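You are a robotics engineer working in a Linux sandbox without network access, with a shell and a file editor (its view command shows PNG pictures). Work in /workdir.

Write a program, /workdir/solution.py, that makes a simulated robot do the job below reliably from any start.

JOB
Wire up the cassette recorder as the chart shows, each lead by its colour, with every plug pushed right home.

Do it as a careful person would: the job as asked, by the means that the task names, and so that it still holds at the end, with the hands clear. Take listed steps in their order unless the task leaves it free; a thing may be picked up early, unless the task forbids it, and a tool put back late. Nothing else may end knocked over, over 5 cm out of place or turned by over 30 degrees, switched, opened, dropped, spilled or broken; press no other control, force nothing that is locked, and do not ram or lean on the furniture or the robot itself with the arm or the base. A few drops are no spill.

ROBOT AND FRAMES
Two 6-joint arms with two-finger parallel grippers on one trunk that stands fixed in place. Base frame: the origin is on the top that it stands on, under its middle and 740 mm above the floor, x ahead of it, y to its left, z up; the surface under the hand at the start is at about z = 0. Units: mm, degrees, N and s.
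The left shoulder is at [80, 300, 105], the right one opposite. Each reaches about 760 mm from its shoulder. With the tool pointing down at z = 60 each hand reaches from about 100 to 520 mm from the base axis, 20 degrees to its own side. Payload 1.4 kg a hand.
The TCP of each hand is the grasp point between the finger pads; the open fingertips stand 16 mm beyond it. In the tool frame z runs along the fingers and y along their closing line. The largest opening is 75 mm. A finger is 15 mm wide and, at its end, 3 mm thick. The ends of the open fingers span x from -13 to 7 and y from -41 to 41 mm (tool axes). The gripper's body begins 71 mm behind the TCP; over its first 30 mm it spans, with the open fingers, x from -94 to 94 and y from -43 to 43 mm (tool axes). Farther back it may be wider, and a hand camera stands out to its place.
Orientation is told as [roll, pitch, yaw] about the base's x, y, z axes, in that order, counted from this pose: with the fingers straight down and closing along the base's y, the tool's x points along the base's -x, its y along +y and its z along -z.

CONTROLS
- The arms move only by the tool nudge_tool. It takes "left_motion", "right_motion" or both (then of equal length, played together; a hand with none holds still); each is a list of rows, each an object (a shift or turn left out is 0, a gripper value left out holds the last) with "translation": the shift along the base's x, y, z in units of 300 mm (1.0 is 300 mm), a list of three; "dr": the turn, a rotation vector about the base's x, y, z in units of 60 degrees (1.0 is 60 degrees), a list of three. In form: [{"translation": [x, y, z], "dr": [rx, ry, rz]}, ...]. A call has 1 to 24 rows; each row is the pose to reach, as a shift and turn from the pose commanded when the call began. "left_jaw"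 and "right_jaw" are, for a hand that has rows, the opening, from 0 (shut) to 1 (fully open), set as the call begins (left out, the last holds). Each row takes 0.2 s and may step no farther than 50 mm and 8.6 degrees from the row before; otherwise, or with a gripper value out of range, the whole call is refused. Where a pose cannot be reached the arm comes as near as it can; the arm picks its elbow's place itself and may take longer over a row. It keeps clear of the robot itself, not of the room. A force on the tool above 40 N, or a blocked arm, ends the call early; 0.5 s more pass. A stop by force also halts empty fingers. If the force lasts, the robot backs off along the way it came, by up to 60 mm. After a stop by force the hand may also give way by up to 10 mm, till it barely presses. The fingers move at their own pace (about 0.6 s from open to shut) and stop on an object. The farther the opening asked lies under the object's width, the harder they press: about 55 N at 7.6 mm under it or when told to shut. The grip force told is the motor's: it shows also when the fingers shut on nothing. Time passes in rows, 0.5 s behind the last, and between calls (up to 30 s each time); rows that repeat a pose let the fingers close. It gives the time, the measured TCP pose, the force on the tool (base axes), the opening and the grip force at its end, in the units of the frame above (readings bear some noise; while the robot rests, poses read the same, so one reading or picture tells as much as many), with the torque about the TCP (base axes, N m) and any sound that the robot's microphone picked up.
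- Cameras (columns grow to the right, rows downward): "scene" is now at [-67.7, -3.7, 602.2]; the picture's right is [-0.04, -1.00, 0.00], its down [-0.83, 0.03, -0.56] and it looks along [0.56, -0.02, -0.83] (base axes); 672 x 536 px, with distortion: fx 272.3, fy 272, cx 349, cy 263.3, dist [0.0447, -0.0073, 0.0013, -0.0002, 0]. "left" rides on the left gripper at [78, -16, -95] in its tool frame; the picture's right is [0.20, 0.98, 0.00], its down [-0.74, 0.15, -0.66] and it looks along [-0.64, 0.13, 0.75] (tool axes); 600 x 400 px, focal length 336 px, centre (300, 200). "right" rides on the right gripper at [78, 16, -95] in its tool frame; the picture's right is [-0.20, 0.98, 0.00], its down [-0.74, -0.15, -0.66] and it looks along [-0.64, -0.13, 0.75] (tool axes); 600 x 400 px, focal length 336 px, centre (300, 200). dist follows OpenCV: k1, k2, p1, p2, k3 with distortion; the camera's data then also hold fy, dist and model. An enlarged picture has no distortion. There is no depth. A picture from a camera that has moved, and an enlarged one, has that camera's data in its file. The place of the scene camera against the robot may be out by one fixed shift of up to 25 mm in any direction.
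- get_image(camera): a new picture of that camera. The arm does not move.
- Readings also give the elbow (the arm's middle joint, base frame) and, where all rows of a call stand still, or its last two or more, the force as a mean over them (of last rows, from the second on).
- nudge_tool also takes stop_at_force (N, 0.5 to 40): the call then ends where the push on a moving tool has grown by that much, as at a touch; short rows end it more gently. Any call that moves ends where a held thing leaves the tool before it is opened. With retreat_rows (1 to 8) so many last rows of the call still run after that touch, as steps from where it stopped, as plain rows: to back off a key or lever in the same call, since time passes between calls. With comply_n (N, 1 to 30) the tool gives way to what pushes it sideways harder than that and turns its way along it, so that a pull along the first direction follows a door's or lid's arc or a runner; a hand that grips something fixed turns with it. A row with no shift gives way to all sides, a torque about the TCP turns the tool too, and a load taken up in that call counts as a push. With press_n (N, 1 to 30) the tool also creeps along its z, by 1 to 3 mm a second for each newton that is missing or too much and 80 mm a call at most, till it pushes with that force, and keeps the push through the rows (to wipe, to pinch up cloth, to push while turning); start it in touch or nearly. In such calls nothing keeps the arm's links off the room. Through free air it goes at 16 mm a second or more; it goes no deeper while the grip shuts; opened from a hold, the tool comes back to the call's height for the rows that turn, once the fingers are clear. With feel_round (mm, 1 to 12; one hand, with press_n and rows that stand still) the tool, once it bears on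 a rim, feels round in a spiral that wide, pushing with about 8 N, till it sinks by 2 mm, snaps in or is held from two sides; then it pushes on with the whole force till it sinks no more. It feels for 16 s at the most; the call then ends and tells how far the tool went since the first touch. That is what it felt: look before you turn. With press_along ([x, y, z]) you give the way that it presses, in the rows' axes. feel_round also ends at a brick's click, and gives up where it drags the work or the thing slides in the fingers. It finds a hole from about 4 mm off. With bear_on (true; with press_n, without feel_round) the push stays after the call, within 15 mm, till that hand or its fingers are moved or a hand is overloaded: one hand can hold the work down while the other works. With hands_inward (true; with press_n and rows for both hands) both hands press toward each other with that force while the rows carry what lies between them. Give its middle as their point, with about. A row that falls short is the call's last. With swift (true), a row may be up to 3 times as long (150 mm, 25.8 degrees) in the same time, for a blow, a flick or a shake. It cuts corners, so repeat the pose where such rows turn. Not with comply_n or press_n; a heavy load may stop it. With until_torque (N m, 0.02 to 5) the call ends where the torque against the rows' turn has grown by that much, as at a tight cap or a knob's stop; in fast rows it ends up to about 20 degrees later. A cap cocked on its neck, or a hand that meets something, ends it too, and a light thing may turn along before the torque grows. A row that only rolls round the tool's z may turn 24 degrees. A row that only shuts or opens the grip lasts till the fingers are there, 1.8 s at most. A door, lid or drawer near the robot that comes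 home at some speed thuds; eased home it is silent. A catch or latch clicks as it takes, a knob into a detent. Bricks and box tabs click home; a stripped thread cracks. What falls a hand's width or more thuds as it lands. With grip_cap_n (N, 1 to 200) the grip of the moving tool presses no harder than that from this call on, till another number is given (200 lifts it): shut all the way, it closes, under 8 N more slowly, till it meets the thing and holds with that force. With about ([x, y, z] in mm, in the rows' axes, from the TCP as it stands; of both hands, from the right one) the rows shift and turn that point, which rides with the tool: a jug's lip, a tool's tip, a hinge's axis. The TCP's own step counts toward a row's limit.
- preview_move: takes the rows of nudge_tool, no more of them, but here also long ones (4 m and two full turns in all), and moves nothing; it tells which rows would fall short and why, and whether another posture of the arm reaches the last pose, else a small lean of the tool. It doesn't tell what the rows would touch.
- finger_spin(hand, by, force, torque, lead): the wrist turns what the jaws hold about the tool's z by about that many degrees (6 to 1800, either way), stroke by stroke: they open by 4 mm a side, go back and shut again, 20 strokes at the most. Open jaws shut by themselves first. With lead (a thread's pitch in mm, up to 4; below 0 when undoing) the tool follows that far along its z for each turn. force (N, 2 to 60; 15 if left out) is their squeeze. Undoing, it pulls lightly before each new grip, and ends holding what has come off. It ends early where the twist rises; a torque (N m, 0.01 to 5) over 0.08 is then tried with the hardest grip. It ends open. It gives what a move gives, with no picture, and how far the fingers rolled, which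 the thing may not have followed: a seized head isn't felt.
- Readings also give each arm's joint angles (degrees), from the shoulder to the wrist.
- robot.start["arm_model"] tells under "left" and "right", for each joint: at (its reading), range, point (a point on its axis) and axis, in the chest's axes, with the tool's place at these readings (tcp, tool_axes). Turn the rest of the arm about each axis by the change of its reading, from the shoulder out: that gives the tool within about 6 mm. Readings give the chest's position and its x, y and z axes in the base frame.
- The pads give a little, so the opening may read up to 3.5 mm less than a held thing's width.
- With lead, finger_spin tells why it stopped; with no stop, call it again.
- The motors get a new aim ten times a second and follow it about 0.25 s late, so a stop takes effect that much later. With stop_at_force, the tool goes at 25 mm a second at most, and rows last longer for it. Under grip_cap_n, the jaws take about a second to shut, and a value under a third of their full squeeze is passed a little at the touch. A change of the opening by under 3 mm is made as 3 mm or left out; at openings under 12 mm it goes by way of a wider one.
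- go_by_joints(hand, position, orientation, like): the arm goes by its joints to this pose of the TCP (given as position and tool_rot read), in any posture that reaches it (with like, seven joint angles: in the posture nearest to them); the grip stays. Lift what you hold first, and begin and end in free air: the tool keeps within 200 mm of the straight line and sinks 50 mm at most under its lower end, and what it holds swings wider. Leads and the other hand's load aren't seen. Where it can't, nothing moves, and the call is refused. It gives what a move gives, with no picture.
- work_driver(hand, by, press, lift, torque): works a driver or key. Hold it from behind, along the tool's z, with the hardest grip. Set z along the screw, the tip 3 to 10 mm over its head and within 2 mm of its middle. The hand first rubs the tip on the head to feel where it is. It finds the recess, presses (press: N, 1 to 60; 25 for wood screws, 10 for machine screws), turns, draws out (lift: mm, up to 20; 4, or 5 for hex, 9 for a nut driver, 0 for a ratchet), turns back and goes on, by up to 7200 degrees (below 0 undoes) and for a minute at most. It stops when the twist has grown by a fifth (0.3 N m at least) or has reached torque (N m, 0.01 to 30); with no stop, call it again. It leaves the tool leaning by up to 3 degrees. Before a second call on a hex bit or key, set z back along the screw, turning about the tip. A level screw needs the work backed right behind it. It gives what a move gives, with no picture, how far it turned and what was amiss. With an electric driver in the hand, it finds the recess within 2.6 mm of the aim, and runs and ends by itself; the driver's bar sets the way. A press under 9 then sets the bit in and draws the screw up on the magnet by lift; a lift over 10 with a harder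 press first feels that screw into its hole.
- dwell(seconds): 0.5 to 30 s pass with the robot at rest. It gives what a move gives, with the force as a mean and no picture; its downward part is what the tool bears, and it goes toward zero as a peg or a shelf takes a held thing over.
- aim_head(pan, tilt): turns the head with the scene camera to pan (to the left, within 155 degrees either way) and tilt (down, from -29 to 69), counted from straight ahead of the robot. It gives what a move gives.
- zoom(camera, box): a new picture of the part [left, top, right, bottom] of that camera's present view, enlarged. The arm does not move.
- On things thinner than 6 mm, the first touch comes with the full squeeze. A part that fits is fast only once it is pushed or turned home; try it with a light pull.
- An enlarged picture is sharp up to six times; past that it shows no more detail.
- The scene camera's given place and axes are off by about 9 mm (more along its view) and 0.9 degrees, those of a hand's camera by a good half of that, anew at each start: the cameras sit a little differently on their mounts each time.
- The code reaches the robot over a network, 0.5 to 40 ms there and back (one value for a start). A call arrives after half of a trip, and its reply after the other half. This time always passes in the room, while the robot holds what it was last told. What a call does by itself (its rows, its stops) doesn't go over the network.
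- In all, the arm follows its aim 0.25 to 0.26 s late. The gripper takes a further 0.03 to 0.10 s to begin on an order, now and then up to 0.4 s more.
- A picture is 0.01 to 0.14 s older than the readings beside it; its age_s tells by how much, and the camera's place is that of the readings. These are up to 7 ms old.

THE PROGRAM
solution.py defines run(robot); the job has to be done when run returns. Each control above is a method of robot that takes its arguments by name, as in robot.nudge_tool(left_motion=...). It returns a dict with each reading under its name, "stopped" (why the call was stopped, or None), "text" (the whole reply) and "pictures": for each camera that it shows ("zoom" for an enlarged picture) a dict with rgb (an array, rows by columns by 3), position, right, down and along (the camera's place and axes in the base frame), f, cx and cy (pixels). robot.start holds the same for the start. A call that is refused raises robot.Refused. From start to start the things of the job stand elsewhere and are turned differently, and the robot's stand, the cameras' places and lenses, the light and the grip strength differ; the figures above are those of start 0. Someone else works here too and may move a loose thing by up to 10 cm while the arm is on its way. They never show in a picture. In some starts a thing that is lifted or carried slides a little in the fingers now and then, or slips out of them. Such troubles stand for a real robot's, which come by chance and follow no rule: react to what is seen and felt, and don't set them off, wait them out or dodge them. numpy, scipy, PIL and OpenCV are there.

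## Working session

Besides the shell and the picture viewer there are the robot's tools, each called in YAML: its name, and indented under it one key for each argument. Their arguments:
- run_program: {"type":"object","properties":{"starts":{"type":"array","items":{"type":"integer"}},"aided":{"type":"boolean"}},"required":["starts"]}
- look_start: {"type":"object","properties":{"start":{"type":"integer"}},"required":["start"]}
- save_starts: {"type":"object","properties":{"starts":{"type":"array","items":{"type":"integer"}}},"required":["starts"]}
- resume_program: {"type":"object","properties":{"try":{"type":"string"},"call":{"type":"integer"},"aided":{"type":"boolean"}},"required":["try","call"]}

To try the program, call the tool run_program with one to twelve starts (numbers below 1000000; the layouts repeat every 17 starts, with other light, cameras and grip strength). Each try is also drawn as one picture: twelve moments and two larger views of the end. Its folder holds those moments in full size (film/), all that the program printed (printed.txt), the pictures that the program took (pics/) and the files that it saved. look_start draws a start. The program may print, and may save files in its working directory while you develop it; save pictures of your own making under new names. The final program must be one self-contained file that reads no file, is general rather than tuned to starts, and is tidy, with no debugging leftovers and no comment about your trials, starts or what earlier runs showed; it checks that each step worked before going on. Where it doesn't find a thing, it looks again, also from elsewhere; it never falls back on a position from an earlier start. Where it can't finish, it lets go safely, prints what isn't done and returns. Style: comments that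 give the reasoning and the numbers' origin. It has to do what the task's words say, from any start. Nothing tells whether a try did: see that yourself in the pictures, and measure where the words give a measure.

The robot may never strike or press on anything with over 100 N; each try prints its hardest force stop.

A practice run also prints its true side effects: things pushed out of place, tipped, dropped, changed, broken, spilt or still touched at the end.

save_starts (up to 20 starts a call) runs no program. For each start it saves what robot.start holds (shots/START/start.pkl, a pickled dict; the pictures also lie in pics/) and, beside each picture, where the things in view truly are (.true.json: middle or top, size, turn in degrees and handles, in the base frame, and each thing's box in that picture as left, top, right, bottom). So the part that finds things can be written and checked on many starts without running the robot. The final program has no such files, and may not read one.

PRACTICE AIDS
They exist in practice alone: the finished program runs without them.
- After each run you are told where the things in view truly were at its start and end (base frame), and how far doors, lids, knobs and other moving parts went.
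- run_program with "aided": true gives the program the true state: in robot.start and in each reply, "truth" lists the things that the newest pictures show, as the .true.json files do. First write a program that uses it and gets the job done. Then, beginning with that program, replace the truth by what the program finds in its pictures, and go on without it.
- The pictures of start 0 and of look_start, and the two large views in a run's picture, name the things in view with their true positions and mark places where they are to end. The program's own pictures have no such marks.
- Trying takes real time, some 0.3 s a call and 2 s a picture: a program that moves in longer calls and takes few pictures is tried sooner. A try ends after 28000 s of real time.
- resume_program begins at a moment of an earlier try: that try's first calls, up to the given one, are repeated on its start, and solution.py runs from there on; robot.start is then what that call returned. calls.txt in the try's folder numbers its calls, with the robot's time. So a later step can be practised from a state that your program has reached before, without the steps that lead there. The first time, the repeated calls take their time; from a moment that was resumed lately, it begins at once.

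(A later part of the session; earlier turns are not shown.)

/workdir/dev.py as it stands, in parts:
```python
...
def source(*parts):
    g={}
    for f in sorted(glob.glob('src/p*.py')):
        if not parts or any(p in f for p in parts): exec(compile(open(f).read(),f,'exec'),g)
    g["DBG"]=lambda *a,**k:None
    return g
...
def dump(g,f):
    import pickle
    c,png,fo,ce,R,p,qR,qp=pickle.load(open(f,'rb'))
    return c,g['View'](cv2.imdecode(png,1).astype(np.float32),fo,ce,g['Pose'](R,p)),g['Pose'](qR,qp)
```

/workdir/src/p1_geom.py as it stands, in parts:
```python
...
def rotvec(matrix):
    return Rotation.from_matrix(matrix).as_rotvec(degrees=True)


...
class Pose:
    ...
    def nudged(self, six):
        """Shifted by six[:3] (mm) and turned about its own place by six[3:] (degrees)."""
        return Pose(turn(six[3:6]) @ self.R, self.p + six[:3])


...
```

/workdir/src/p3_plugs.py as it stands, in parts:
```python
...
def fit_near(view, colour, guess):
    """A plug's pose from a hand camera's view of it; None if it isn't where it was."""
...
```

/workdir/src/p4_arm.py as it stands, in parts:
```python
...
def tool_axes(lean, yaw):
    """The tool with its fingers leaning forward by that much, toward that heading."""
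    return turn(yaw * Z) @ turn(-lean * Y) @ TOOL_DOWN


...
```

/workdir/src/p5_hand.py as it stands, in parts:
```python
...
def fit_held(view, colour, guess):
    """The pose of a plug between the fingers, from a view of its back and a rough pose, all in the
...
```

```bash
cd /workdir && cat src/p5_hand.py src/p6_table.py
```

```text
# One finger's outline as the hand's camera sees it, in the tool frame with y from its inner face:
# down the outer edge, across the tip and up the front edge, which flares forward.
FINGER = np.array([[6, 11.8, -20], [6, 7.6, -10], [6, 5.8, 0], [6, 4.2, 9], [6, 3.1, 16], [6, 0, 16],
                   [-4.5, 0, 16], [-13.6, 0, 6], [-22.8, 0, -6]])


def camera_offset(view, width):
    """How far a hand's camera sits off its given place, by the fingers in its view (tool frame)."""
    shares = (np.arange(5)[:, None, None] + 0.5) / 5
    steps = np.diff(FINGER, axis=0)
    points = (FINGER[:-1] + shares * steps + width / 2 * Y).reshape(-1, 3)
    along = np.tile(unit(steps), (5, 1))
    points, along = np.r_[points, points * [1, -1, 1]], np.r_[along, along * [1, -1, 1]]
    normal = unit(view.project(points + along) - view.project(points))[:, ::-1] * [1, -1]

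    def scorer(gap):
        image = np.log(cv2.GaussianBlur(view.rgb, (0, 0), gap / 2) + 20)

        def score(shifts):
            pixels = view.project(points - shifts[:, None])
            step = sample(image, pixels + gap * normal) - sample(image, pixels - gap * normal)
            return np.tanh(np.linalg.norm(step, axis=-1) / 0.5).mean(-1)
        return score
    millimetre = view.f / 130  # in pixels, at the fingers' distance
    sideways, depths = np.arange(-14, 14.1, 0.8), np.arange(-18, 18.1, 2)
    shifts = np.array(list(itertools.product(sideways, sideways, depths))) @ view.pose.R.T
    rough, fine = shifts[scorer(0.8 * millimetre)(shifts).argmax()], scorer(0.3 * millimetre)
    best = minimize(lambda shift: -fine(shift[None])[0], rough, method="Nelder-Mead",
                    options={"initial_simplex": rough + 0.7 * np.eye(4, 3, -1), "xatol": 0.03})
    return best.x, -best.fun


def behind_fingers(points, eye, width):
    """Which points (tool frame) the fingers hide from that place."""
    rays = points[:, None] + np.arange(0.5, 60)[:, None] * unit(eye - points)[:, None]
    x, y, z = rays[..., 0], abs(rays[..., 1]) - width / 2, rays[..., 2]
    thick = np.interp(z, FINGER[:5, 2], FINGER[:5, 1])
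    return ((y > 0.3) & (y < thick) & (z < 16) & (x < 6) & (x > -4.5 - 0.9 * (16 - z))).any(1)


def fit_held(view, colour, guess):
    """The pose of a plug between the fingers, from a view of its back and a rough pose, all in the
    tool frame; and how well it matched.  The flat pads leave it free only to slide and to pitch."""
    points, along, _ = plug_edges(colour, guess.inv()(view.pose.p), 0.8)
    clear = ~behind_fingers(guess(points), view.pose.p, 2 * RADIUS)
    points, along = points[clear] + BODY * X, along[clear]
    back = guess(-BODY * X)
    sight = back - view.pose.p
    normal = unit(view.project(guess(points + along - BODY * X)) - view.project(guess(points - BODY * X)))
    normal = normal[:, ::-1] * [1, -1]
    # The slides: along the line of sight, sideways and up.  The pitch is about the body's back.
    slides = np.array([unit(sight), Y, guess.R[:, 2]])

    def scorer(width, weights):
        gap = width * view.f / np.linalg.norm(sight)
        image = np.log(cv2.GaussianBlur(view.rgb, (0, 0), 0.6 * gap) + 20)
        used = weights > 0

        def score(shifts, pitch):
            turned = points[used] @ (turn(pitch * Y) @ guess.R).T
            pixels = view.project(back + (shifts @ slides)[:, None] + turned)
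            step = sample(image, pixels + gap * normal[used]) - sample(image, pixels - gap * normal[used])
            edge = np.tanh(np.linalg.norm(step, axis=-1) / 0.3) @ weights[used] / weights.sum()
            return edge - 0.02 * (back + shifts @ slides)[:, 1] ** 2  # it lies midway between the pads
        return score
    rear = (abs(points[:, 0]) < 1.5) * 1.0
    shifts = np.array(list(itertools.product(np.arange(-9, 9.1, 1.5), np.arange(-2, 2.1, 0.25),
                                             np.arange(-5, 5.1, 0.25))))
    shift = shifts[scorer(0.25, rear)(shifts, 0).argmax()]
    score = scorer(0.15, np.where(points[:, 0] > BODY - 1.5, 2.0, 1.0))
    pitch = max(np.arange(-12, 12.1, 0.4), key=lambda pitch: score(shift[None], pitch)[0] - 3e-4 * pitch ** 2)
    start = np.r_[shift, pitch]
    best = minimize(lambda x: -score(x[None, :3], x[3])[0], start, method="Nelder-Mead",
                    options={"initial_simplex": start + np.eye(5, 4, -1) * [1.5, 0.15, 0.15, 0.5], "xatol": 0.02})
    R = turn(best.x[3] * Y) @ guess.R
    return Pose(R, back + best.x[:3] @ slides + BODY * R[:, 0]), -best.fun


class Hand:
    """An arm in the rack frame, with its readings put right by what its camera sees."""

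    def __init__(self, robot, side):
        self.robot, self.side, self.arm = robot, side, Arm(robot, side)
        self.out = 1 if side == "left" else -1  # the way along y that is its own side
        self.lens = View.of(robot.start["pictures"][side])
        self.mount = self.arm.read.inv() @ self.lens.pose
        self.base = Pose(np.eye(3), np.zeros(3))  # the base frame in the rack frame
        self.faces = None
        self.error = Pose(np.eye(3), np.zeros(3))  # true less read: a turn about the TCP and a shift
        self.sag = np.zeros(6)  # read less aimed, at rest

    @property
    def pose(self):
        read = self.base @ self.arm.read
        return Pose(self.error.R @ read.R, read.p + self.error.p)

    def aim_for(self, pose):
        """The command that brings the tool to that true pose."""
        read = self.base.inv() @ Pose(self.error.R.T @ pose.R, pose.p - self.error.p)
        return read.nudged(-self.sag)

    def go(self, pose, step=30.0, jaw=None, settle=False):
        done = self.arm.move(self.aim_for(pose), step, jaw, settle)
        if done and settle:
            read, aim = self.arm.read, self.arm.aim
            if np.linalg.norm(read.p - aim.p) < 5:  # more would mean that the hand rests on something
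                self.sag = np.r_[read.p - aim.p, rotvec(read.R @ aim.R.T)]
        return done

    def picture(self, box=None):
        """A view of the hand's camera, with the pose that it is believed to have."""
        if box is None:
            picture = self.robot.get_image(camera=self.side)["pictures"][self.side]
        else:
            picture = self.robot.zoom(camera=self.side, box=box)["pictures"]["zoom"]
        return View.of(picture).at(self.pose @ self.mount)

    def close_up(self, point, half_width):
        """An enlarged view about a point of the rack frame, that wide (mm) to each side."""
        box = zoom_box(self.lens.at(self.pose @ self.mount), point, half_width)
        return self.picture(box)

    def calibrate(self):
        """Put the camera's given place right by the open fingers.  Gives how well they matched."""
        view = self.close_up(self.pose.p, 62)
        shift, score = camera_offset(view.at(self.mount), self.arm.width)
        self.mount = Pose(self.mount.R, self.mount.p + shift)
        return score

    def sighted(self):
        """The tool's true pose by the devices' fronts, or None if they weren't found."""
        camera = self.faces.locate(self.picture())
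        return camera and camera @ self.mount.inv()

    def look(self):
        """Put the readings right by the devices' fronts.  Tells whether they were found."""
        tool, read = self.sighted(), self.base @ self.arm.read
        if tool:
            self.error = Pose(tool.R @ read.R.T, tool.p - read.p)
        return bool(tool)

    def held(self, colour, guess):
        """The pose in the tool frame of the plug in the fingers, or None if none is held squarely."""
        if abs(self.arm.width - 11.7) > 1.2:  # what a plug reads as between its flats
            DBG('width', None, None, self.arm.width)
            return None
        view = self.close_up(self.pose(guess(-20 * X)), 24).at(self.mount)
        plug, score = fit_held(view, colour, guess)
        back = view.project(plug([(-BODY, y, z) for y in range(-4, 5, 2) for z in range(-4, 5, 2)]))
        share = likeness(sample(view.rgb, back), colour).mean()
        DBG('held', (view, colour), plug, (plug.p @ tool_axes(46, 0).T, round(rotvec(plug.R @ tool_axes(46, 0))[1], 1), round(float(score), 2), round(float(share), 2), self.arm.width))
        return plug if score > 0.15 else None

    def pushing(self, pose, point, force):
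        """The command with which the tool, held at that pose, pushes a point of its own toward the rack."""
        aim = self.aim_for(pose)
        return self.arm.strained(aim, aim(point), force * self.base.R.T @ self.error.R.T @ X)

    def park(self):
        """Up and aside, where the arm hides nothing from the scene camera."""
        arm = self.arm
        if arm.read.p[2] < 150:
            lean = max(20.0, np.degrees(np.arcsin(arm.read.R[0, 2])))
            arm.move(Pose(tool_axes(lean, 0), [min(arm.read.p[0], 300), arm.read.p[1], 170]))
        arm.move(Pose(tool_axes(55, 10 * self.out), [290, 350 * self.out, 280]), step=45)


def zoom_box(camera, point, half_width):
    """The box of a camera's picture that shows that much (mm) to each side of a point."""
    size = np.array(camera.rgb.shape[1::-1])
    depth = max((np.asarray(point) - camera.pose.p) @ camera.pose.R[:, 2], 1)
    half = np.clip(camera.f * half_width / depth, size[0] / 12, size[0] / 2) * size / size[0]
    centre = np.clip(camera.project(point), half, size - half)
    return np.r_[centre - half, centre + half].astype(int).tolist()


def scene_zoom(robot, camera, point, half_width):
    """An enlarged scene picture about a point of the frame in which the camera is given."""
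    box = zoom_box(camera, point, half_width)
    return View.of(robot.zoom(camera="scene", box=box)["pictures"]["zoom"]).at(camera.pose)


# ---------------------------------------------------------------- what lies on the table

TABLE_GRID = Grid([-12, 540, 8], -Y, -X, (1080, 330), 1.0)
CABLE = 290.0  # a lead's length between its strain reliefs
HOME_GAP = 2.6


def gripper_points(jaw):
    """Points on the gripper's hull in the tool frame.  The flare's slope was found by touch."""
    points = []
    for z in np.arange(16, -101, -6.0):
        share = min((16 - z) / 80, 1)
        half = jaw / 2 + 3 + share * (42 - jaw / 2)
        points += itertools.product(np.linspace(-4.5 - 90 * share, 6 + 30 * share, 6), (-half, 0, half), [z])
    points += itertools.product((57, 99), (-37, 0, 37), (-116, -80))  # the camera
    points += itertools.product((-40, 0, 40), (-40, 0, 40), (-130, -160, -190))  # the wrist
    return np.array(points)


def cable_path(one, other):
    """Roughly where a lead's cable comes to lie between two plugs: a bow of its length."""
    t = np.linspace(0, 1, 40)[:, None]
    ends = [plug(-(BODY + RELIEF) * X) for plug in (one, other)]
    for bow in range(20, 300, 10):
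        knots = [ends[0], ends[0] - bow * one.R[:, 0], ends[1] - bow * other.R[:, 0], ends[1]]
        path = sum(weight * t ** k * (1 - t) ** (3 - k) * knots[k] for k, weight in enumerate((1, 3, 3, 1)))
        if np.linalg.norm(np.diff(path, axis=0), axis=1).sum() > CABLE:
            break
    return path


def in_socket(socket, gap=0.0):
    return Pose(np.eye(3), SOCKETS[socket] - gap * X)


class Table:
    """The plugs, cables and other things as the scene camera's views show them (rack frame)."""

    def __init__(self, views, wiring):
        image, seen = TABLE_GRID.paint(views)
        other = ((likeness(image, "table") < 0.5) & seen).astype(np.uint8)
        # What is much wider than a plug is something else: a box, a book or one of the arms.
        bulk = cv2.morphologyEx(other, cv2.MORPH_OPEN, np.ones((25, 25), np.uint8))
        self.bulk = cv2.dilate(bulk, np.ones((15, 15), np.uint8))
        self.likes = {colour: likeness(image, colour) * (seen & (self.bulk == 0)) for colour in wiring}
        self.gaps, self.loose = {}, {}
        for colour, sockets in wiring.items():
            gaps = {socket: fit_seated(views, colour, socket) for socket in sockets}
            gaps = {socket: gap for socket, gap in gaps.items() if gap is not None}
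            fits = [(rough, *fit_lying(views, colour, guess))
                    for rough, guess in plug_guesses(self.likes[colour], TABLE_GRID)[:5]]
            fits = sorted((fit for fit in fits if fit[0] > 0.95 and fit[2] > 0.17), key=lambda fit: -fit[0] - 2 * fit[2])
            DBG('lying', None, None, (colour, [(round(f[0], 2), round(float(f[2]), 2)) for f in fits]), quiet=True)
            self.loose[colour] = [fit[1] for fit in fits[:2 - len(gaps)]]
            self.gaps.update(gaps)
        self.image = image  #DBG

    def clearance(self, tool, jaw, own=None):
        """How far the gripper at that pose keeps from the devices, the plugs in them and other things."""
        points = tool(gripper_points(jaw))
        boxes = [((0, low, 0), (400, high, top)) for low, high, top in FACES]
        boxes += [((8, -190, 0), (55, -146, 200)), ((65, -999, 0), (400, 999, 999))]  # microphone, chart
        boxes += [((-12, 350, 0), (400, 999, 250)), ((-12, -999, 0), (400, -360, 250))]  # not looked at
        boxes += [(SOCKETS[socket] - [BODY + 4 + gap, RADIUS, RADIUS], SOCKETS[socket] + [0, RADIUS, RADIUS])
                  for socket, gap in self.gaps.items() if socket != own]
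        low, high = np.array(boxes, float).transpose(1, 0, 2)[:, :, None]
        aside = points[(points[:, 2] < 200) & (abs(points[:, 1]) > 350) & (points[:, 0] > -230)]
        if len(aside) and sample(self.bulk, TABLE_GRID.pixel(aside)).any():
            return 0.0
        return np.linalg.norm(np.maximum(np.maximum(low - points, points - high), 0), axis=-1).min()

    def crowding(self, plug, colours=None):
        """From 0 to about 1, how much lies where the fingers would close on that plug."""
        beside = plug(list(itertools.product(range(-30, -8, 2), (-15, -13, -11, -9, 9, 11, 13, 15), [0])))
        pixels = TABLE_GRID.pixel(beside)
        return 4 * np.max([sample(self.likes[colour], pixels) for colour in colours or self.likes], 0).mean()
```

```bash
cd /workdir && cat src/p7_job.py dbg.py dev.py lg.sh mk.sh
```

```text
# ---------------------------------------------------------------- the job

# The chart's sockets for each lead, counted from the left.
WIRING = {"blue": (0, 3), "white": (1, 4), "red": (2, 5), "yellow": (6, 9), "black": (7, 10), "green": (8, 11)}
# With less lean the fingers' flare meets the devices' top edges before a plug is home; from 50
# degrees on the camera would meet the table.
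LEAN = 46.0
JAW = 23.0  # 5 mm of play to each side of a plug, yet narrow enough to pass between cables
HIGH = 150.0  # the TCP's height on its way, over the devices' tops
PUSH = 28.0  # N; plugs need up to about 25


class GiveUp(Exception):
    pass


def raised(pose, height):
    return Pose(pose.R, pose.p + height * Z)


def grasp_pose(plug, lean=LEAN, flip=0):
    """The tool over a plug with its fingertips level with the plug's underside.  They take the body's
    back half, which leaves the front clear of the devices."""
    R = tool_axes(lean, yaw_of(plug) + flip)
    corners = np.array([[6, 0, 16], [-4.5, 0, 16]]) @ R.T
    if lean == LEAN:
        return Pose(R, plug(-20 * X) - RADIUS * Z - corners[0])
    return Pose(R, middle(plug) - corners.mean(0) * [1, 1, 0] - (RADIUS + corners[:, 2].min()) * Z)


class Job:
    def __init__(self, robot):
        self.robot = robot
        self.hands = [Hand(robot, "left"), Hand(robot, "right")]
        self.table = None
        self.misses = []  # where attempts failed: (colour, place)

    def prepare(self):
        for hand in self.hands:
            hand.calibrate()
            hand.park()
        for pan in (0, -12, 12):
            self.robot.aim_head(pan=pan, tilt=52)
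            camera = View.of(self.robot.get_image(camera="scene")["pictures"]["scene"])
            pose = find_rack([scene_zoom(self.robot, camera, [370, y, 20], 250) for y in (280, -40, -340)])
            if pose:
                views = [scene_zoom(self.robot, camera.at(pose), [0, y, 65], 150) for y in (235, 0, -235)]
                pose = refine_scene_pose(views, pose)
            if pose:
                break
        else:
            raise GiveUp("the devices were not found")
        self.camera = camera.at(pose)
        faces = Faces([view.at(pose) for view in views])
        rack = camera.pose @ pose.inv()
        for hand in self.hands:
            hand.faces, hand.base = faces, Pose(turn(rotvec(rack.R) * Z), rack.p * [1, 1, 0]).inv()
            # The scene camera may be out by 25 mm, so each hand first looks from well away.
            for y in (200, 130, 60):
                hand.go(Pose(tool_axes(LEAN, 0), [-90, y * hand.out, HIGH]), step=45)
                hand.go(Pose(tool_axes(LEAN, 0), [-90, y * hand.out, 100]))
                if hand.look():
                    break
            else:
                raise GiveUp(f"the {hand.side} hand's camera did not find the devices")
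            hand.park()

    def survey(self):
        views = [scene_zoom(self.robot, self.camera, [-110, y, 10], 175) for y in (375, 125, -125, -375)]
        self.table = Table(views, WIRING)
        DBG('table', self.table, None, None)

    def work(self):
        self.prepare()
        for _ in range(45):
            self.survey()
            proud = [(colour, socket) for colour, sockets in WIRING.items() for socket in sockets
                     if self.table.gaps.get(socket, 0) > HOME_GAP]
            if len(self.table.gaps) == len(SOCKETS) and not proud:
                return
            if not any(self.table.loose.values()):
                raise GiveUp("no loose plug was found")
            self.next_plug()

    # ------------------------------------------------------------ choosing

    def other_end(self, colour, plug):
        ends = [other for other in self.table.loose[colour] if other is not plug]
        ends += [in_socket(socket) for socket in WIRING[colour] if socket in self.table.gaps]
        return ends[0] if ends else None

    def socket_for(self, colour, plug):
        """The left plug takes the left socket, so that the lead isn't twisted."""
        free = [socket for socket in WIRING[colour] if socket not in self.table.gaps]
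        other = self.other_end(colour, plug)
        return free[-1] if other and other.p[1] > plug.p[1] else free[0]

    def failures(self, colour, plug):
        return sum(c == colour and np.linalg.norm(place - plug.p) < 20 for c, place in self.misses)

    def cost(self, colour, plug):
        """Plugs that lie free come first, and those whose cable won't come to lie on another plug."""
        seat, other = in_socket(self.socket_for(colour, plug)), self.other_end(colour, plug)
        others = [p for c, plugs in self.table.loose.items() if c != colour for p in plugs]
        path = cable_path(seat, other or plug)
        gaps = [np.linalg.norm((path - middle(p))[:, :2], axis=1).min() for p in others]
        covered = sum(np.clip((35 - gap) / 20, 0, 1) for gap in gaps)
        return (3 * self.table.crowding(plug) + 0.5 * covered + np.linalg.norm(seat.p - plug.p) / 400
                + 1.5 * self.failures(colour, plug))

    def hand_for(self, poses, jaw=JAW):
        """The hand that can come down to each of these poses in turn without meeting anything."""
        if min(self.table.clearance(raised(pose, z), jaw) for pose in poses for z in (0, 30, 60)) < 4:
            return None
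        side = np.mean([self.hands[0].base.inv()(pose.p)[1] for pose in poses])
        for hand in self.hands[::1 if side > 0 else -1]:
            path = [Pose(poses[0].R, [*poses[0].p[:2], HIGH])]
            # The pose is asked for 6 mm nearer to the robot as well, to leave room for corrections.
            for pose in poses:
                path += [raised(pose, 45), pose, Pose(pose.R, pose.p - 6 * X), raised(pose, 45)]
            if hand.arm.reaches([hand.aim_for(pose) for pose in path]):
                return hand
        return None

    def next_plug(self):
        plugs = [(colour, plug) for colour, plugs in self.table.loose.items() for plug in plugs]
        for colour, plug in sorted(plugs, key=lambda pair: self.cost(*pair)):
            socket = self.socket_for(colour, plug)
            hand = abs(yaw_of(plug)) < 70 and self.hand_for([grasp_pose(plug), grasp_pose(in_socket(socket, 10))])
            DBG('plan', None, None, (colour, plug.p, round(yaw_of(plug)), socket, hand and hand.side, round(float(self.table.crowding(plug)), 2), round(float(self.cost(colour, plug)), 2)))
            if hand and self.failures(colour, plug) < 2:
                done = self.connect(hand, colour, plug, socket)
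            else:
                shift = self.plan_shift(colour, plug, socket)
                if not shift:
                    continue
                hand = shift[0]
                done = self.shift(colour, plug, *shift)
            if not done:
                self.misses.append((colour, plug.p))
            self.withdraw(hand)
            return
        raise GiveUp("no hand can get at the remaining plugs")

    def free_spots(self, colour, plug, socket):
        """Poses on the table from which the plug could go into its socket, the best first."""
        other, spots = self.other_end(colour, plug), []
        foreign = [c for c in WIRING if c != colour]
        for x, y in itertools.product(range(-55, -131, -15), range(-300, 321, 15)):
            spot = lying(x, y, 0)
            way = np.linalg.norm(spot.p - plug.p)
            if other and np.linalg.norm(spot.p - other.p) > 210 or not 20 < way + abs(yaw_of(plug)) or way > 220:
                continue
            near = other and np.linalg.norm(middle(spot) - middle(other)) < 35
            crowd = sum(self.table.crowding(lying(x, y + dy, 0), foreign) for dy in (-8, 0, 8))
            spots.append((crowd + 2 * bool(near) + way / 200 + abs(y - SOCKET_Y[socket]) / 400
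                          + self.failures(colour, spot), spot))
        return [spot for _, spot in sorted(spots, key=lambda pair: pair[0])]

    def plan_shift(self, colour, plug, socket):
        """A hand, a steeper grasp and a better place for a plug that can't be taken as it lies."""
        grasps = [(lean, flip) for lean in (20, 0, -20, 35) for flip in (0, 180)
                  if abs(wrap(yaw_of(plug) + flip)) < 150 and self.hand_for([grasp_pose(plug, lean, flip)])]
        spots = [spot for spot in self.free_spots(colour, plug, socket)[:40]
                 if self.table.clearance(grasp_pose(spot), JAW) > 10]
        for share in (0, 0.5):  # a plug that points backward is turned in two goes
            for spot in spots:
                if not self.hand_for([grasp_pose(spot)]):
                    continue
                spot = lying(*spot.p[:2], share * yaw_of(plug))
                for lean, flip in grasps:
                    hand = abs(wrap(yaw_of(spot) + flip)) < 150 and self.hand_for(
                        [grasp_pose(plug, lean, flip), grasp_pose(spot, lean, flip)])
                    if hand:
                        DBG('shift', None, None, (hand.side, spot.p, share, lean, flip))
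                        return hand, spot, lean, flip
        return None

    # ------------------------------------------------------------ doing

    def grasp(self, hand, colour, plug, lean=LEAN, flip=0):
        """Take a plug.  Gives its pose as the hand's camera saw it, or None."""
        pose = grasp_pose(plug, lean, flip)
        if not (hand.go(Pose(pose.R, [*pose.p[:2], HIGH]), step=45, jaw=JAW) and hand.go(raised(pose, 70))):
            return None
        hand.look()
        if not hand.go(raised(pose, 30), settle=True):
            return None
        hand.look()
        # The plug may have been moved meanwhile, and only the hand's own view tells the last millimetres.
        plug = fit_near(hand.close_up(middle(plug), 45), colour, plug)
        if plug is None:
            return None
        pose = grasp_pose(plug, lean, flip)
        # Aiming 3 mm under the table lays the fingertips on it with a newton or two.
        if not (hand.go(raised(pose, 14), settle=True)
                and hand.arm.creep([hand.aim_for(raised(pose, z)) for z in np.linspace(12, -3, 8)])):
            return None
        DBG('down', None, None, ((hand.pose.p - pose.p) @ plug.R, hand.arm.force))
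        hand.arm.send([hand.arm.aim] * 5, jaw=0)
        return plug if hand.arm.width > 7 else None

    def put_down(self, hand, pose):
        hand.go(raised(pose, 25))
        hand.go(raised(pose, -1), step=8)
        hand.arm.send([hand.arm.aim] * 3, jaw=JAW + 4)

    def withdraw(self, hand):
        pose = hand.pose
        hand.go(Pose(pose.R, pose.p + [-6, 0, 30]), step=15, jaw=JAW + 4)
        hand.go(Pose(pose.R, [pose.p[0] - 6, pose.p[1], HIGH]), step=45)
        hand.park()

    def shift(self, colour, plug, hand, spot, lean, flip):
        found = self.grasp(hand, colour, plug, lean, flip)
        if not found:
            return False
        hand.go(raised(grasp_pose(found, lean, flip), 35), step=15)
        self.put_down(hand, grasp_pose(spot, lean, flip))
        return True

    def connect(self, hand, colour, plug, socket):
        found = self.grasp(hand, colour, plug)
        if not found:
            return False
        pose = grasp_pose(found)
        hand.go(raised(pose, 25), step=10)
        held = hand.held(colour, Pose(tool_axes(LEAN, 0).T, pose.inv()(found.p) * [1, 0, 1]))
        if not held:
            self.put_down(hand, pose)
            return False
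        hand.go(raised(pose, 62))
        pin = pin_size(colour)[0]
        hand.go(raised(in_socket(socket, pin + 25), 30) @ held.inv(), step=20)
        hand.look()
        for offset in ((0, 0), (0, 0), (0, 1.3), (0, -1.3), (1.3, 0), (-1.3, 0)):
            hand.go(in_socket(socket, pin + 10) @ held.inv(), step=15, settle=True)
            held = hand.held(colour, held)
            if not held or self.table.clearance(in_socket(socket) @ held.inv(), 2 * RADIUS) < 2:
                break
            if self.enter(hand, held, pin, Pose(np.eye(3), SOCKETS[socket] + [0, *offset])):
                return self.push_home(hand, held, pin, socket)
        # The plug has slid in the fingers or won't go in: lay it down, to take it afresh.
        spot = (self.free_spots(colour, plug, socket) or [plug])[0]
        hand.go(raised(grasp_pose(lying(-55, SOCKET_Y[socket], 0)), 55), step=15)
        hand.go(raised(grasp_pose(spot), 55), step=20)
        self.put_down(hand, grasp_pose(spot))
        return False

    def enter(self, hand, held, pin, seat):
        """Bring the pin into the hole with a few newtons.  Tells whether it went in."""
        def tool(depth):
            return Pose(seat.R, seat.p + (depth - pin) * X) @ held.inv()
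        hand.look()
        hand.go(tool(-9), settle=True)
        hand.look()
        hand.arm.creep([hand.aim_for(tool(depth)) for depth in np.linspace(-8, -3.5, 6)])
        if not hand.look():
            return False
        before = hand.pose(held(pin * X)) - seat.p  #DBG
        hand.arm.creep([hand.pushing(tool(depth), held(pin * X), max(depth, 0) / 2) for depth in np.linspace(-3, 7, 13)])
        depth = (hand.sighted() or hand.pose)(held(pin * X))[0]
        DBG('enter', None, None, (before, (hand.sighted() or hand.pose)(held(pin * X)) - seat.p, hand.arm.force))
        return depth > 3

    def push_home(self, hand, held, pin, socket):
        home = in_socket(socket) @ held.inv()
        log, last = [], 4
        for force in (8, 14, 19, 24, PUSH):
            ok = hand.arm.send([hand.pushing(home, held(pin * X), f) for f in np.linspace(last, force, 4)[1:]])
            last = force
            log.append(f"{-hand.arm.force[0]:.0f}N:{(hand.sighted() or hand.pose)(held.p)[0]:.1f}")
            if not ok:
                break
        if ok:
            hand.arm.send([hand.pushing(home, held(pin * X), f) for f in np.linspace(PUSH, 1, 7)])
        log.append(f"eased {(hand.sighted() or hand.pose)(held.p)[0]:.1f}")
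        DBG('push', None, None, (' '.join(log), [k for k in hand.arm.reply if 'sound' in k]))
        hand.arm.send([hand.arm.aim] * 3, jaw=JAW + 4)
        return True


def run(robot):
    job = Job(robot)
    try:
        job.work()
        print("All six leads are plugged in and home.")
    except GiveUp as reason:
        print(f"Not finished: {reason}.")


import pickle, sys
np.set_printoptions(precision=1, suppress=True, linewidth=200)
_N = [0]
_LOG = open('log.txt', 'w')
def DBG(tag, a, pose, info, quiet=False):
    _N[0] += 1
    name = f'd{_N[0]:04d}_{tag}'
    if tag == 'table':
        im = np.clip(a.image, 0, 255).astype(np.uint8).copy()
        for c, P in a.loose.items():
            for p in P:
                cv2.arrowedLine(im, tuple(TABLE_GRID.pixel(p(-26 * X)).astype(int)), tuple(TABLE_GRID.pixel(p(14 * X)).astype(int)), (255, 0, 255), 1)
        cv2.imwrite(name + '.jpg', im[:, :, ::-1])
        info = ('gaps', ' '.join(f'{k}:{v:.1f}' for k, v in sorted(a.gaps.items())), 'loose', sum(map(len, a.loose.values())))
    elif tag in ('near', 'held') or tag == 'seat' and not quiet:
        view, colour = (a.view, a.colour) if tag != 'held' else a
        ok, jpg = cv2.imencode('.png', np.clip(view.rgb, 0, 255).astype(np.uint8))
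        pickle.dump((colour, jpg, view.f, view.centre, view.pose.R, view.pose.p, pose.R, pose.p), open(name + '.pkl', 'wb'))
    if not quiet or tag == 'lying':
        print(_N[0], tag, str(info).replace('array', '').replace('np.float64', '').replace("'", ''), file=_LOG, flush=True)
import json,glob,os,cv2,numpy as np
np.set_printoptions(precision=2,suppress=True,linewidth=200)
def load(path):
    d=json.load(open(path[:-4]+'.json')); d['rgb']=cv2.imread(path)[:,:,::-1].copy(); return d
def pics(run,kind=''): return [f for f in sorted(glob.glob(f'runs/{run}/pics/*{kind}.png'),key=lambda f:int(os.path.basename(f).split('_')[0]))]
def save(name,rgb):
    a=np.clip(rgb,0,255).astype(np.uint8)
    cv2.imwrite(f'v/{name}.png',a[:,:,::-1] if a.ndim==3 else a)
def source(*parts):
    g={}
    for f in sorted(glob.glob('src/p*.py')):
        if not parts or any(p in f for p in parts): exec(compile(open(f).read(),f,'exec'),g)
    g["DBG"]=lambda *a,**k:None
    return g
def tile(ims,n):
    H=max(i.shape[0] for i in ims);W=max(i.shape[1] for i in ims);L=[]
    for i in ims:
        c=np.zeros((H,W,3),np.uint8); i=np.clip(i,0,255).astype(np.uint8)
        c[:i.shape[0],:i.shape[1]]=i if i.ndim==3 else i[...,None];L.append(c)
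    while len(L)%n: L.append(L[0]*0)
    return np.vstack([np.hstack(L[k:k+n]) for k in range(0,len(L),n)])
def dump(g,f):
    import pickle
    c,png,fo,ce,R,p,qR,qp=pickle.load(open(f,'rb'))
    return c,g['View'](cv2.imdecode(png,1).astype(np.float32),fo,ce,g['Pose'](R,p)),g['Pose'](qR,qp)
#!/bin/bash
# lg.sh run [pattern]
grep -vE "^[0-9]+ (seat|lying) " runs/$1/log.txt | grep -E "${2:-.}" | cut -c1-170
#!/bin/bash
cat src/p*.py dbg.py > solution.py && python3 -m py_compile solution.py
```

View /workdir/start0/pics/000_scene.png

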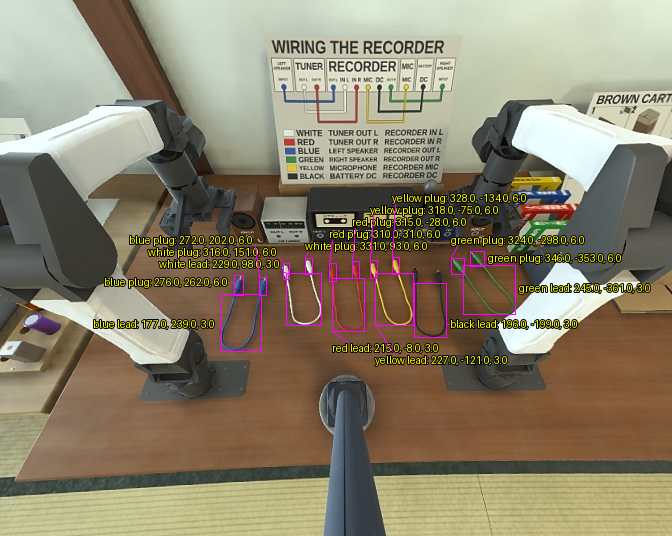

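```bash
cd /workdir && ls runs && ls runs/015_start0 | grep -v pkl | grep -v jpg && ./lg.sh 015_start0 | head -120; ls runs/015_start0/pics | wc -l
```

```text
002_start1
003_start0
004_start0
005_start0
006_start0
007_start0
008_start0
009_start11
009_start15
009_start2
009_start3
009_start7
010_start0
011_start0
011_start4
011_start9
012_start0
012_start10
013_start0
014_start0
015_start0
calls.txt
film
film.png
log.txt
pics
printed.txt
solution.py
19 table (gaps, , loose, 12)
20 plan (yellow, ([-75.7, -25.7,   6. ]), 10, 6, right, 0.0, 0.21)
21 near (([-5.6,  0.3,  2.2]), (0.0), 0.58)
22 down (([-0.3,  1. , -0.5]), ([-0.6,  0.3,  0.3]))
23 held (([ 30.1,   0.1, -11.1]), (-0.4), 0.67, 1.0, 11.7)
24 held (([ 30.3,   0. , -11. ]), (-0.7), 0.67, 1.0, 11.7)
25 enter (([-3.8,  1.1,  2. ]), ([1.6, 0.5, 0.7]), ([-5. , -0.9,  1.5]))
26 held (([ 29.9,   0. , -11.1]), (-0.3), 0.67, 1.0, 11.7)
27 enter (([-2.9,  0.3,  2.1]), ([1.3, 0.4, 0.5]), ([-5.4, -0.2,  1.6]))
28 held (([ 29.8,   0.1, -11.3]), (0.3), 0.68, 1.0, 11.7)
29 enter (([-3.5, -0.2,  3. ]), ([ 1.2,  0. , -0.7]), ([-4.3,  0.2,  0. ]))
30 held (([ 29.9,   0. , -14.5]), (7.3), 0.67, 1.0, 11.7)
31 enter (([-6. ,  0.1, -0.8]), ([ 1.4, -0. , -3. ]), ([-5.4,  0.3, -0.4]))
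32 held (([ 29.7,  -0. , -14.5]), (7.6), 0.65, 1.0, 11.7)
33 enter (([-4.2, -0.2,  1.5]), ([ 1.5, -1.4, -2.6]), ([-5.9, -0.3,  1. ]))
34 held (([ 30. ,   0.1, -14.2]), (7.3), 0.65, 1.0, 11.7)
35 enter (([-4.8,  0.9,  0.8]), ([ 1.4,  1. , -0.7]), ([-4.4,  0. , -1.8]))
54 table (gaps, , loose, 12)
55 plan (red, ([-77.5,  19.5,   6. ]), 6, 5, right, 0.0, 0.21)
56 near (([-5.8,  0.5,  2.2]), (-0.4), 0.52)
57 down (([1.3, 1.4, 0.8]), ([-0.7, -0.7,  0.6]))
58 held (([ 28.1,   0. , -11.3]), (-0.1), 0.62, 1.0, 11.7)
59 held (([ 27.7,   0.1, -11.5]), (0.3), 0.63, 1.0, 11.7)
60 enter (([-3.9,  1.2,  1.2]), ([0.8, 0.1, 0.1]), ([-4.6, -0.1, -0.8]))
61 held (([ 27.4,   0. , -11.2]), (-0.1), 0.61, 1.0, 11.7)
62 enter (([-4. ,  2.3,  4. ]), ([0.8, 0. , 0.4]), ([-5.6, -1. ,  0.3]))
63 held (([ 27.1,   0.1, -11.2]), (-0.1), 0.65, 1.0, 11.7)
64 enter (([-5.7,  0.1,  0.7]), ([ 0.3,  0.1, -0.8]), ([-3.3, -2.4,  1.1]))
65 held (([ 27.3,   0.1, -11.3]), (0.1), 0.62, 1.0, 11.7)
66 enter (([-3.5,  0.5,  3.3]), ([0.6, 0. , 1.4]), ([-6.4, -2. ,  0.7]))
67 held (([ 27.4,   0.1, -11.2]), (-0.3), 0.63, 1.0, 11.7)
68 enter (([-5. , -0.3, -0. ]), ([ 0.6, -1.2,  0.3]), ([-4.1,  0.4,  0.3]))
69 held (([ 27.2,   0. , -11. ]), (-0.6), 0.62, 1.0, 11.7)
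70 enter (([-4.4,  0.2,  2.6]), ([1.6, 1.1, 0.6]), ([-3.8, -0.4, -1.1]))
71 stop (right, stopped in row 3 (right hand): the force on the tool passed its limit at 40 N (the readings are from after the stop); the commanded pose is now the measur
90 table (gaps, 5:9.7, loose, 11)
91 plan (white, ([-77.1, 201.8,   6. ]), 14, 1, left, 0.0, 0.21)
92 near (([-4.4, -0.7,  1.5]), (-0.1), 0.49)
93 down (([ 0.4, -2.9,  1.4]), ([0.1, 0.2, 0.1]))
94 held (([ 27.2,  -0.5, -11.4]), (-0.3), 0.54, 0.54, 11.4)
95 held (([ 27.1,  -0.5, -11.5]), (-0.0), 0.55, 0.57, 11.4)
96 enter (([-3.7, -1.1,  0.7]), ([-3.2,  2.5, -9. ]), ([-6.2,  0.1,  0. ]))
97 held (([ 27.7,  -0.4, -13. ]), (3.0), 0.53, 0.48, 11.2)
98 enter (([-2.9, -1.8,  2.5]), ([ 3. , -0.3, -1.9]), ([-4.2, -1.1, -1.8]))
99 held (([ 27.3,  -0.4, -14.3]), (6.6), 0.58, 0.37, 11.4)
100 enter (([-3.5,  0.6,  2.4]), ([ 2.8, -0.2, -3.2]), ([-4.6, -1.7, -1.1]))
101 held (([ 27. ,  -0.5, -14.2]), (7.3), 0.55, 0.32, 11.4)
102 enter (([-3.8, -1.6,  0.5]), ([ 5.1, -0.3,  0.2]), ([-5.8,  0.5,  1.1]))
103 push (16N:-7.3 23N:-7.3 22N:-6.5 28N:-3.0 31N:-3.0 eased -3.0, [])
122 table (gaps, 1:0.6 5:9.7, loose, 9)
123 plan (red, ([-72.3, 103.6,   6. ]), 40, 2, right, 0.0, 0.33)
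124 near (([-2.5,  0.3,  1. ]), (-0.4), 0.35)
125 down (([-3.9, -0.1, -0.1]), ([-1.4, -2.6,  5.1]))
126 held (([ 31.1,   0. , -10. ]), (-1.0), 0.53, 0.98, 11.7)
127 held (([ 30.6,   0.1, -10. ]), (-0.8), 0.56, 1.0, 11.7)
128 enter (([-8.5, -4.1, -5.4]), ([-3.1, -4.7, -6.5]), ([-4.4, -1.5, -0.4]))
129 held (([ 31.1,   0. , -10. ]), (-1.0), 0.58, 1.0, 11.7)
130 enter (([-8.6, -4. , -5.3]), ([-2.5, -5.3, -6.5]), ([-6.4,  0.6,  1.9]))
131 held (([ 31.2,  -0. , -10. ]), (-0.9), 0.57, 1.0, 11.7)
132 enter (([-8.6, -6.8, -8.9]), ([-2.4, -5. , -6.2]), ([-5.1,  0.5,  1. ]))
133 held (([ 31.1,  -0. , -10. ]), (-0.9), 0.57, 1.0, 11.7)
134 enter (([-8.4, -4.7, -6.8]), ([-2.5, -5.4, -6.1]), ([-6.2, -1.9,  0.5]))
135 held (([ 31.2,  -0. , -10. ]), (-0.9), 0.56, 1.0, 11.7)
136 enter (([-8.5, -3.3, -4.3]), ([-2.4, -5.4, -7.5]), ([-4. ,  1. ,  0.6]))
137 held (([ 31.5,  -0.1, -10. ]), (-1.0), 0.56, 1.0, 11.7)
138 enter (([-8.7, -4.8, -6.9]), ([-2.1, -5.7, -5.2]), ([-5.4, -1.8, -1.3]))
157 table (gaps, 1:0.6 5:9.5, loose, 10)
158 plan (red, ([-80.9, 124.4,   6. ]), 33, 2, left, 0.0, 0.33)
159 near (([ 4.5,  0.6, -0.9]), (0.5), 0.32)
160 down (([ 0. , -0.8,  1.7]), ([-0.1,  1.3,  1.5]))
161 held (([19.7, -0.5, -9.3]), (-0.9), 0.6, 1.0, 11.7)
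162 held (([19.3, -0.6, -9.5]), (-0.4), 0.61, 0.98, 11.7)
181 table (gaps, 1:0.6 5:9.6, loose, 10)
182 plan (white, ([-43.7, 145.7,   6. ]), -19, 4, left, 0.0, 0.45)
183 near (([-3.6, -1.1,  1.4]), (-0.3), 0.37)
184 down (([ 1.3, -0.5, -0.3]), ([0. , 0.5, 0.9]))
185 held (([ 26.9,  -0.5, -11.9]), (3.2), 0.47, 0.5, 11.7)
186 held (([ 27. ,  -0.4, -11.7]), (2.8), 0.47, 0.58, 11.7)
187 enter (([-3.8, -0.9,  2.3]), ([ 2.2, -0.2, -1.6]), ([-3.9,  0.7, -0.8]))
188 held (([ 26.9,  -0.4, -11.7]), (2.8), 0.48, 0.46, 11.7)
189 enter (([-3.2, -0.7,  3.1]), ([ 1.8, -0.2, -1.5]), ([-5.3,  1.3, -1.5]))
190 held (([ 27.5,  -0.3, -11.8]), (2.9), 0.46, 0.59, 11.7)
191 enter (([-4.7, -0.5,  1.9]), ([ 2. , -0. , -2.9]), ([-3.6, -0.7, -2.5]))
192 held (([ 27.8,  -0.2, -11.9]), (3.0), 0.48, 0.54, 11.7)
193 enter (([-3.4, -1.8,  3.3]), ([ 2.9, -0.1, -0.3]), ([-4. ,  1.2,  0. ]))
194 held (([ 29.2,  -0.1, -12.3]), (3.4), 0.46, 0.52, 11.7)
195 enter (([-3. , -1.3,  4.5]), ([ 3.2, -1.1, -1.9]), ([-3.4,  0. , -2.1]))
196 push (10N:-5.6 13N:-4.8 20N:-4.0 24N:-3.9 28N:0.2 eased 0.2, [])
215 table (gaps, 1:0.1 4:0.6 5:9.5, loose, 9)
216 plan (red, ([-103. ,  135.7,    6. ]), 47, 2, right, 0.0, 0.29)
217 near (([-5.8, -1.5, -5.1]), (-0.4), 0.16)
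236 table (gaps, 1:0.2 4:0.7 5:9.4, loose, 9)
237 plan (black, ([ -96.9, -135.7,    6. ]), -7, 7, right, 0.0, 0.56)
238 near (([-0.4,  0.1,  0.4]), (0.2), 0.33)
239 down (([-0.7, -2.1,  0.4]), ([-6.6, -0.3,  8.6]))
240 held (([ 24. ,  -0. , -13.1]), (7.4), 0.59, 0.85, 11.7)
241 held (([ 24.9,  -0.1, -11.8]), (4.2), 0.53, 0.85, 11.7)
242 enter (([-9.2, -5.6, -7. ]), ([ -2.7,  -5. , -10. ]), ([-6.2, -0.3,  0.2]))
243 held (([ 24.3,  -0.1, -13.1]), (7.3), 0.54, 0.87, 11.7)
244 enter (([-9.2, -4.8, -7.9]), ([ -3.1,  -6.8, -11.2]), ([-7.4,  0.2,  2.6]))
245 held (([ 24.5,  -0.1, -11.5]), (3.8), 0.54, 0.86, 11.7)
246 enter (([-8.8, -4. , -6.8]), ([ -3.2,  -5.5, -10.7]), ([-5.8, -0.1,  0.2]))
247 held (([ 24.2,  -0.1, -13.1]), (7.3), 0.55, 0.88, 11.7)
248 enter (([-8.1, -4.3, -6.9]), ([ -3.1,  -6. , -10.3]), ([-5.2, -0.2,  0.1]))
249 held (([ 24.7,  -0.1, -11.7]), (4.1), 0.54, 0.85, 11.7)
250 enter (([-9.6, -5.3, -7.3]), ([ -2.9,  -5.7, -10.2]), ([-3.6,  0. , -0.4]))
251 held (([ 24.3,  -0.1, -13.1]), (7.2), 0.55, 0.88, 11.7)
252 enter (([-9.2, -4.9, -7.4]), ([ -3. ,  -5.4, -11. ]), ([-6.3, -0.5,  0.3]))
271 table (gaps, 1:0.2 4:0.7 5:9.5, loose, 9)
272 plan (yellow, ([-58.6, -93.5,   6. ]), -4, 9, right, 0.0, 0.49)
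273 near (([-7.5,  0.5,  2.4]), (0.3), 0.57)
274 down (([-2.3, -2.9, -1.5]), ([-3.8, -1.3,  6.8]))
275 held (([ 33.2,  -0.4, -12.4]), (4.3), 0.62, 0.98, 11.4)
276 held (([ 33.5,  -0.4, -13.4]), (6.6), 0.63, 0.96, 11.7)
277 enter (([-10. ,  -8. , -10.4]), ([ 3.2, -2.7, -5.5]), ([-4.8,  0.4,  1.4]))
278 push (15N:-10.4 21N:-10.4 21N:-10.4 28N:-10.4 27N:-10.4 eased -10.4, [])
297 table (gaps, 1:0.2 4:0.7 5:9.4 9:12.0, loose, 8)
298 plan (black, ([-100.9, -198.6,    6. ]), -12, 10, right, 0.19, 1.2)
299 near (([-3.1,  0. ,  1.1]), (0.3), 0.38)
300 down (([-3.3, -5.3, -1.6]), ([-10.6,  -0.2,  12.7]))
1888
```

```bash
cd /workdir && cat > t.py <<'E'
from dev import *
g=source(); globals().update({k:v for k,v in g.items() if not k.startswith('__')})
import glob
for f in sorted(glob.glob('runs/015_start0/*_held.pkl'))[:60:3]:
    c,v,q=dump(g,f)
    p,s=fit_held(v,c,q.nudged(np.r_[2*q.R[:,0],0,0,0]))
    print(f[-14:],c,q.p@tool_axes(46,0).T,p.p@tool_axes(46,0).T,round(rotvec(p.R@tool_axes(46,0))[1],1),round(s,2))
for f in sorted(glob.glob('runs/015_start0/*_near.pkl'))[:25]:
    c,v,q=dump(g,f)
    L=[]
    g['DBG']=lambda *a,**k:L.append(a[3])
    p=fit_near(v,c,q)
    print(f[-14:],c,q.p,L[0])
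E
python3 t.py
```

```text
d0023_held.pkl yellow [ 30.14   0.06 -11.08] [ 33.31  -0.04 -11.56] 0.3 0.7
d0028_held.pkl yellow [ 29.77   0.07 -11.29] [ 33.3   -0.13 -11.7 ] 0.6 0.7
d0034_held.pkl yellow [ 30.     0.06 -14.22] [ 33.7   -0.23 -15.31] 8.3 0.65
d0061_held.pkl red [ 27.45   0.04 -11.25] [ 30.9   -0.16 -11.62] 0.2 0.68
d0067_held.pkl red [ 27.45   0.05 -11.17] [ 30.61  -0.13 -11.49] -0.0 0.68
d0095_held.pkl white [ 27.14  -0.5  -11.55] [ 30.23  -0.32 -11.8 ] 0.1 0.59
d0101_held.pkl white [ 27.01  -0.45 -14.17] [ 30.72  -0.21 -14.82] 7.5 0.56
d0129_held.pkl red [31.11  0.03 -9.95] [ 34.    -0.07 -10.26] -0.5 0.61
d0135_held.pkl red [ 31.19  -0.04 -10.01] [ 34.25  -0.13 -10.34] -0.5 0.6
d0162_held.pkl red [19.3  -0.56 -9.5 ] [23.   -0.36 -9.93] 0.0 0.65
d0188_held.pkl white [ 26.87  -0.42 -11.7 ] [ 30.38  -0.16 -10.92] 0.5 0.53
d0194_held.pkl white [ 29.23  -0.06 -12.27] [ 30.42  -0.19 -11.01] 0.8 0.49
d0243_held.pkl black [ 24.26  -0.08 -13.12] [ 26.93  -0.12 -10.38] 0.9 0.55
d0249_held.pkl black [ 24.75  -0.1  -11.71] [27.66 -0.22 -9.97] -0.1 0.61
d0276_held.pkl yellow [ 33.53  -0.39 -13.43] [ 36.25  -0.48 -13.92] 6.9 0.63
d0304_held.pkl black [ 28.84  -0.24 -13.11] [ 32.12  -0.4  -13.61] 7.0 0.57
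d0310_held.pkl black [ 28.87  -0.17 -13.06] [ 32.03  -0.31 -13.72] 7.2 0.57
d0340_held.pkl black [16.66 -0.16 -9.81] [19.42 -0.26 -9.83] 0.1 0.59
d0387_held.pkl black [18.31  0.   -9.51] [21.89 -0.21 -9.93] 1.0 0.65
d0392_held.pkl black [18.28 -0.07 -9.72] [21.52 -0.24 -9.98] 1.2 0.58
d0021_near.pkl yellow [-81.26 -26.39   8.18] (array([ 2.9 , -0.19, -0.63]), np.float64(-0.2), 0.63)
d0056_near.pkl red [-83.33  19.39   8.16] (array([ 4.14, -0.22, -1.02]), np.float64(0.2), 0.56)
d0092_near.pkl white [-81.2  200.02   7.54] (array([ 2.95,  0.33, -0.76]), np.float64(0.1), 0.55)
d0124_near.pkl red [-74.43 102.26   7.01] (array([ 4.2 , -0.16, -0.87]), np.float64(0.3), 0.36)
d0159_near.pkl red [-77.49 127.32   5.08] (array([-4.17, -0.59,  1.26]), np.float64(-1.4), 0.42)
d0183_near.pkl white [-47.43 145.83   7.4 ] (array([ 3.15,  0.3 , -0.83]), np.float64(0.1), 0.41)
d0217_near.pkl red [-105.83  130.43    0.94] (array([-2.59, -5.49, -7.2 ]), np.float64(1.5), 0.15)
d0238_near.pkl black [ -97.25 -135.59    6.44] (array([ 2.54, -0.11, -0.63]), np.float64(-0.1), 0.38)
d0273_near.pkl yellow [-66.1  -92.49   8.42] (array([ 3.83, -0.19, -0.82]), np.float64(-0.0), 0.59)
d0299_near.pkl black [-103.98 -197.91    7.11] (array([ 3.58, -0.13, -0.75]), np.float64(0.0), 0.41)
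d0337_near.pkl black [ -92.05 -112.62    4.59] (array([-3.11,  0.23,  0.93]), np.float64(0.1), 0.35)
d0361_near.pkl black [-114.39 -115.45    4.8 ] (array([-2.35,  0.15,  0.69]), np.float64(-1.0), 0.35)
d0385_near.pkl black [-100.37  -88.27    5.56] (array([ 2.52, -0.21, -0.59]), np.float64(-0.5), 0.33)
d0413_near.pkl black [-82.42 -61.58   8.4 ] (array([ 8.16, -0.49, -1.51]), np.float64(-2.4), 0.28)
d0434_near.pkl green [ -50.79 -303.16    7.28] (array([ 3.38, -0.17, -0.79]), np.float64(0.1), 0.56)
d0463_near.pkl green [ -68.84 -244.06    7.41] (array([ 3.28, -0.16, -0.73]), np.float64(0.2), 0.56)
d0498_near.pkl green [-103.17 -218.19    7.05] (array([ 2.75, -0.21, -0.59]), np.float64(-0.1), 0.54)
d0533_near.pkl green [ -78.85 -272.85    8.34] (array([ 4.07, -0.28, -1.03]), np.float64(0.1), 0.52)
d0562_near.pkl green [ -87.33 -298.44    8.68] (array([ 4.2 , -0.22, -1.08]), np.float64(0.2), 0.53)
d0596_near.pkl red [-106.69  131.58   10.6 ] (array([ 4.71,  0.62, -3.56]), np.float64(0.1), 0.35)
d0618_near.pkl red [-53.05 175.01   5.22] (array([-2.27, -0.38,  1.46]), np.float64(0.2), 0.37)
d0645_near.pkl black [-105.25  -70.82    0.29] (array([ 2.78,  0.11, -0.3 ]), np.float64(0.4), 0.16)
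d0667_near.pkl blue [-120.43  248.56    5.99] (array([ 0.03, -0.06, -0.08]), np.float64(-0.9), 0.41)
d0695_near.pkl black [ -88.25 -213.      5.15] (array([ 4.84, -0.58, -3.87]), np.float64(0.5), 0.37)
d0717_near.pkl black [ -69.72 -226.02    6.21] (array([ 0.88, -0.03, -0.23]), np.float64(-0.2), 0.43)
```

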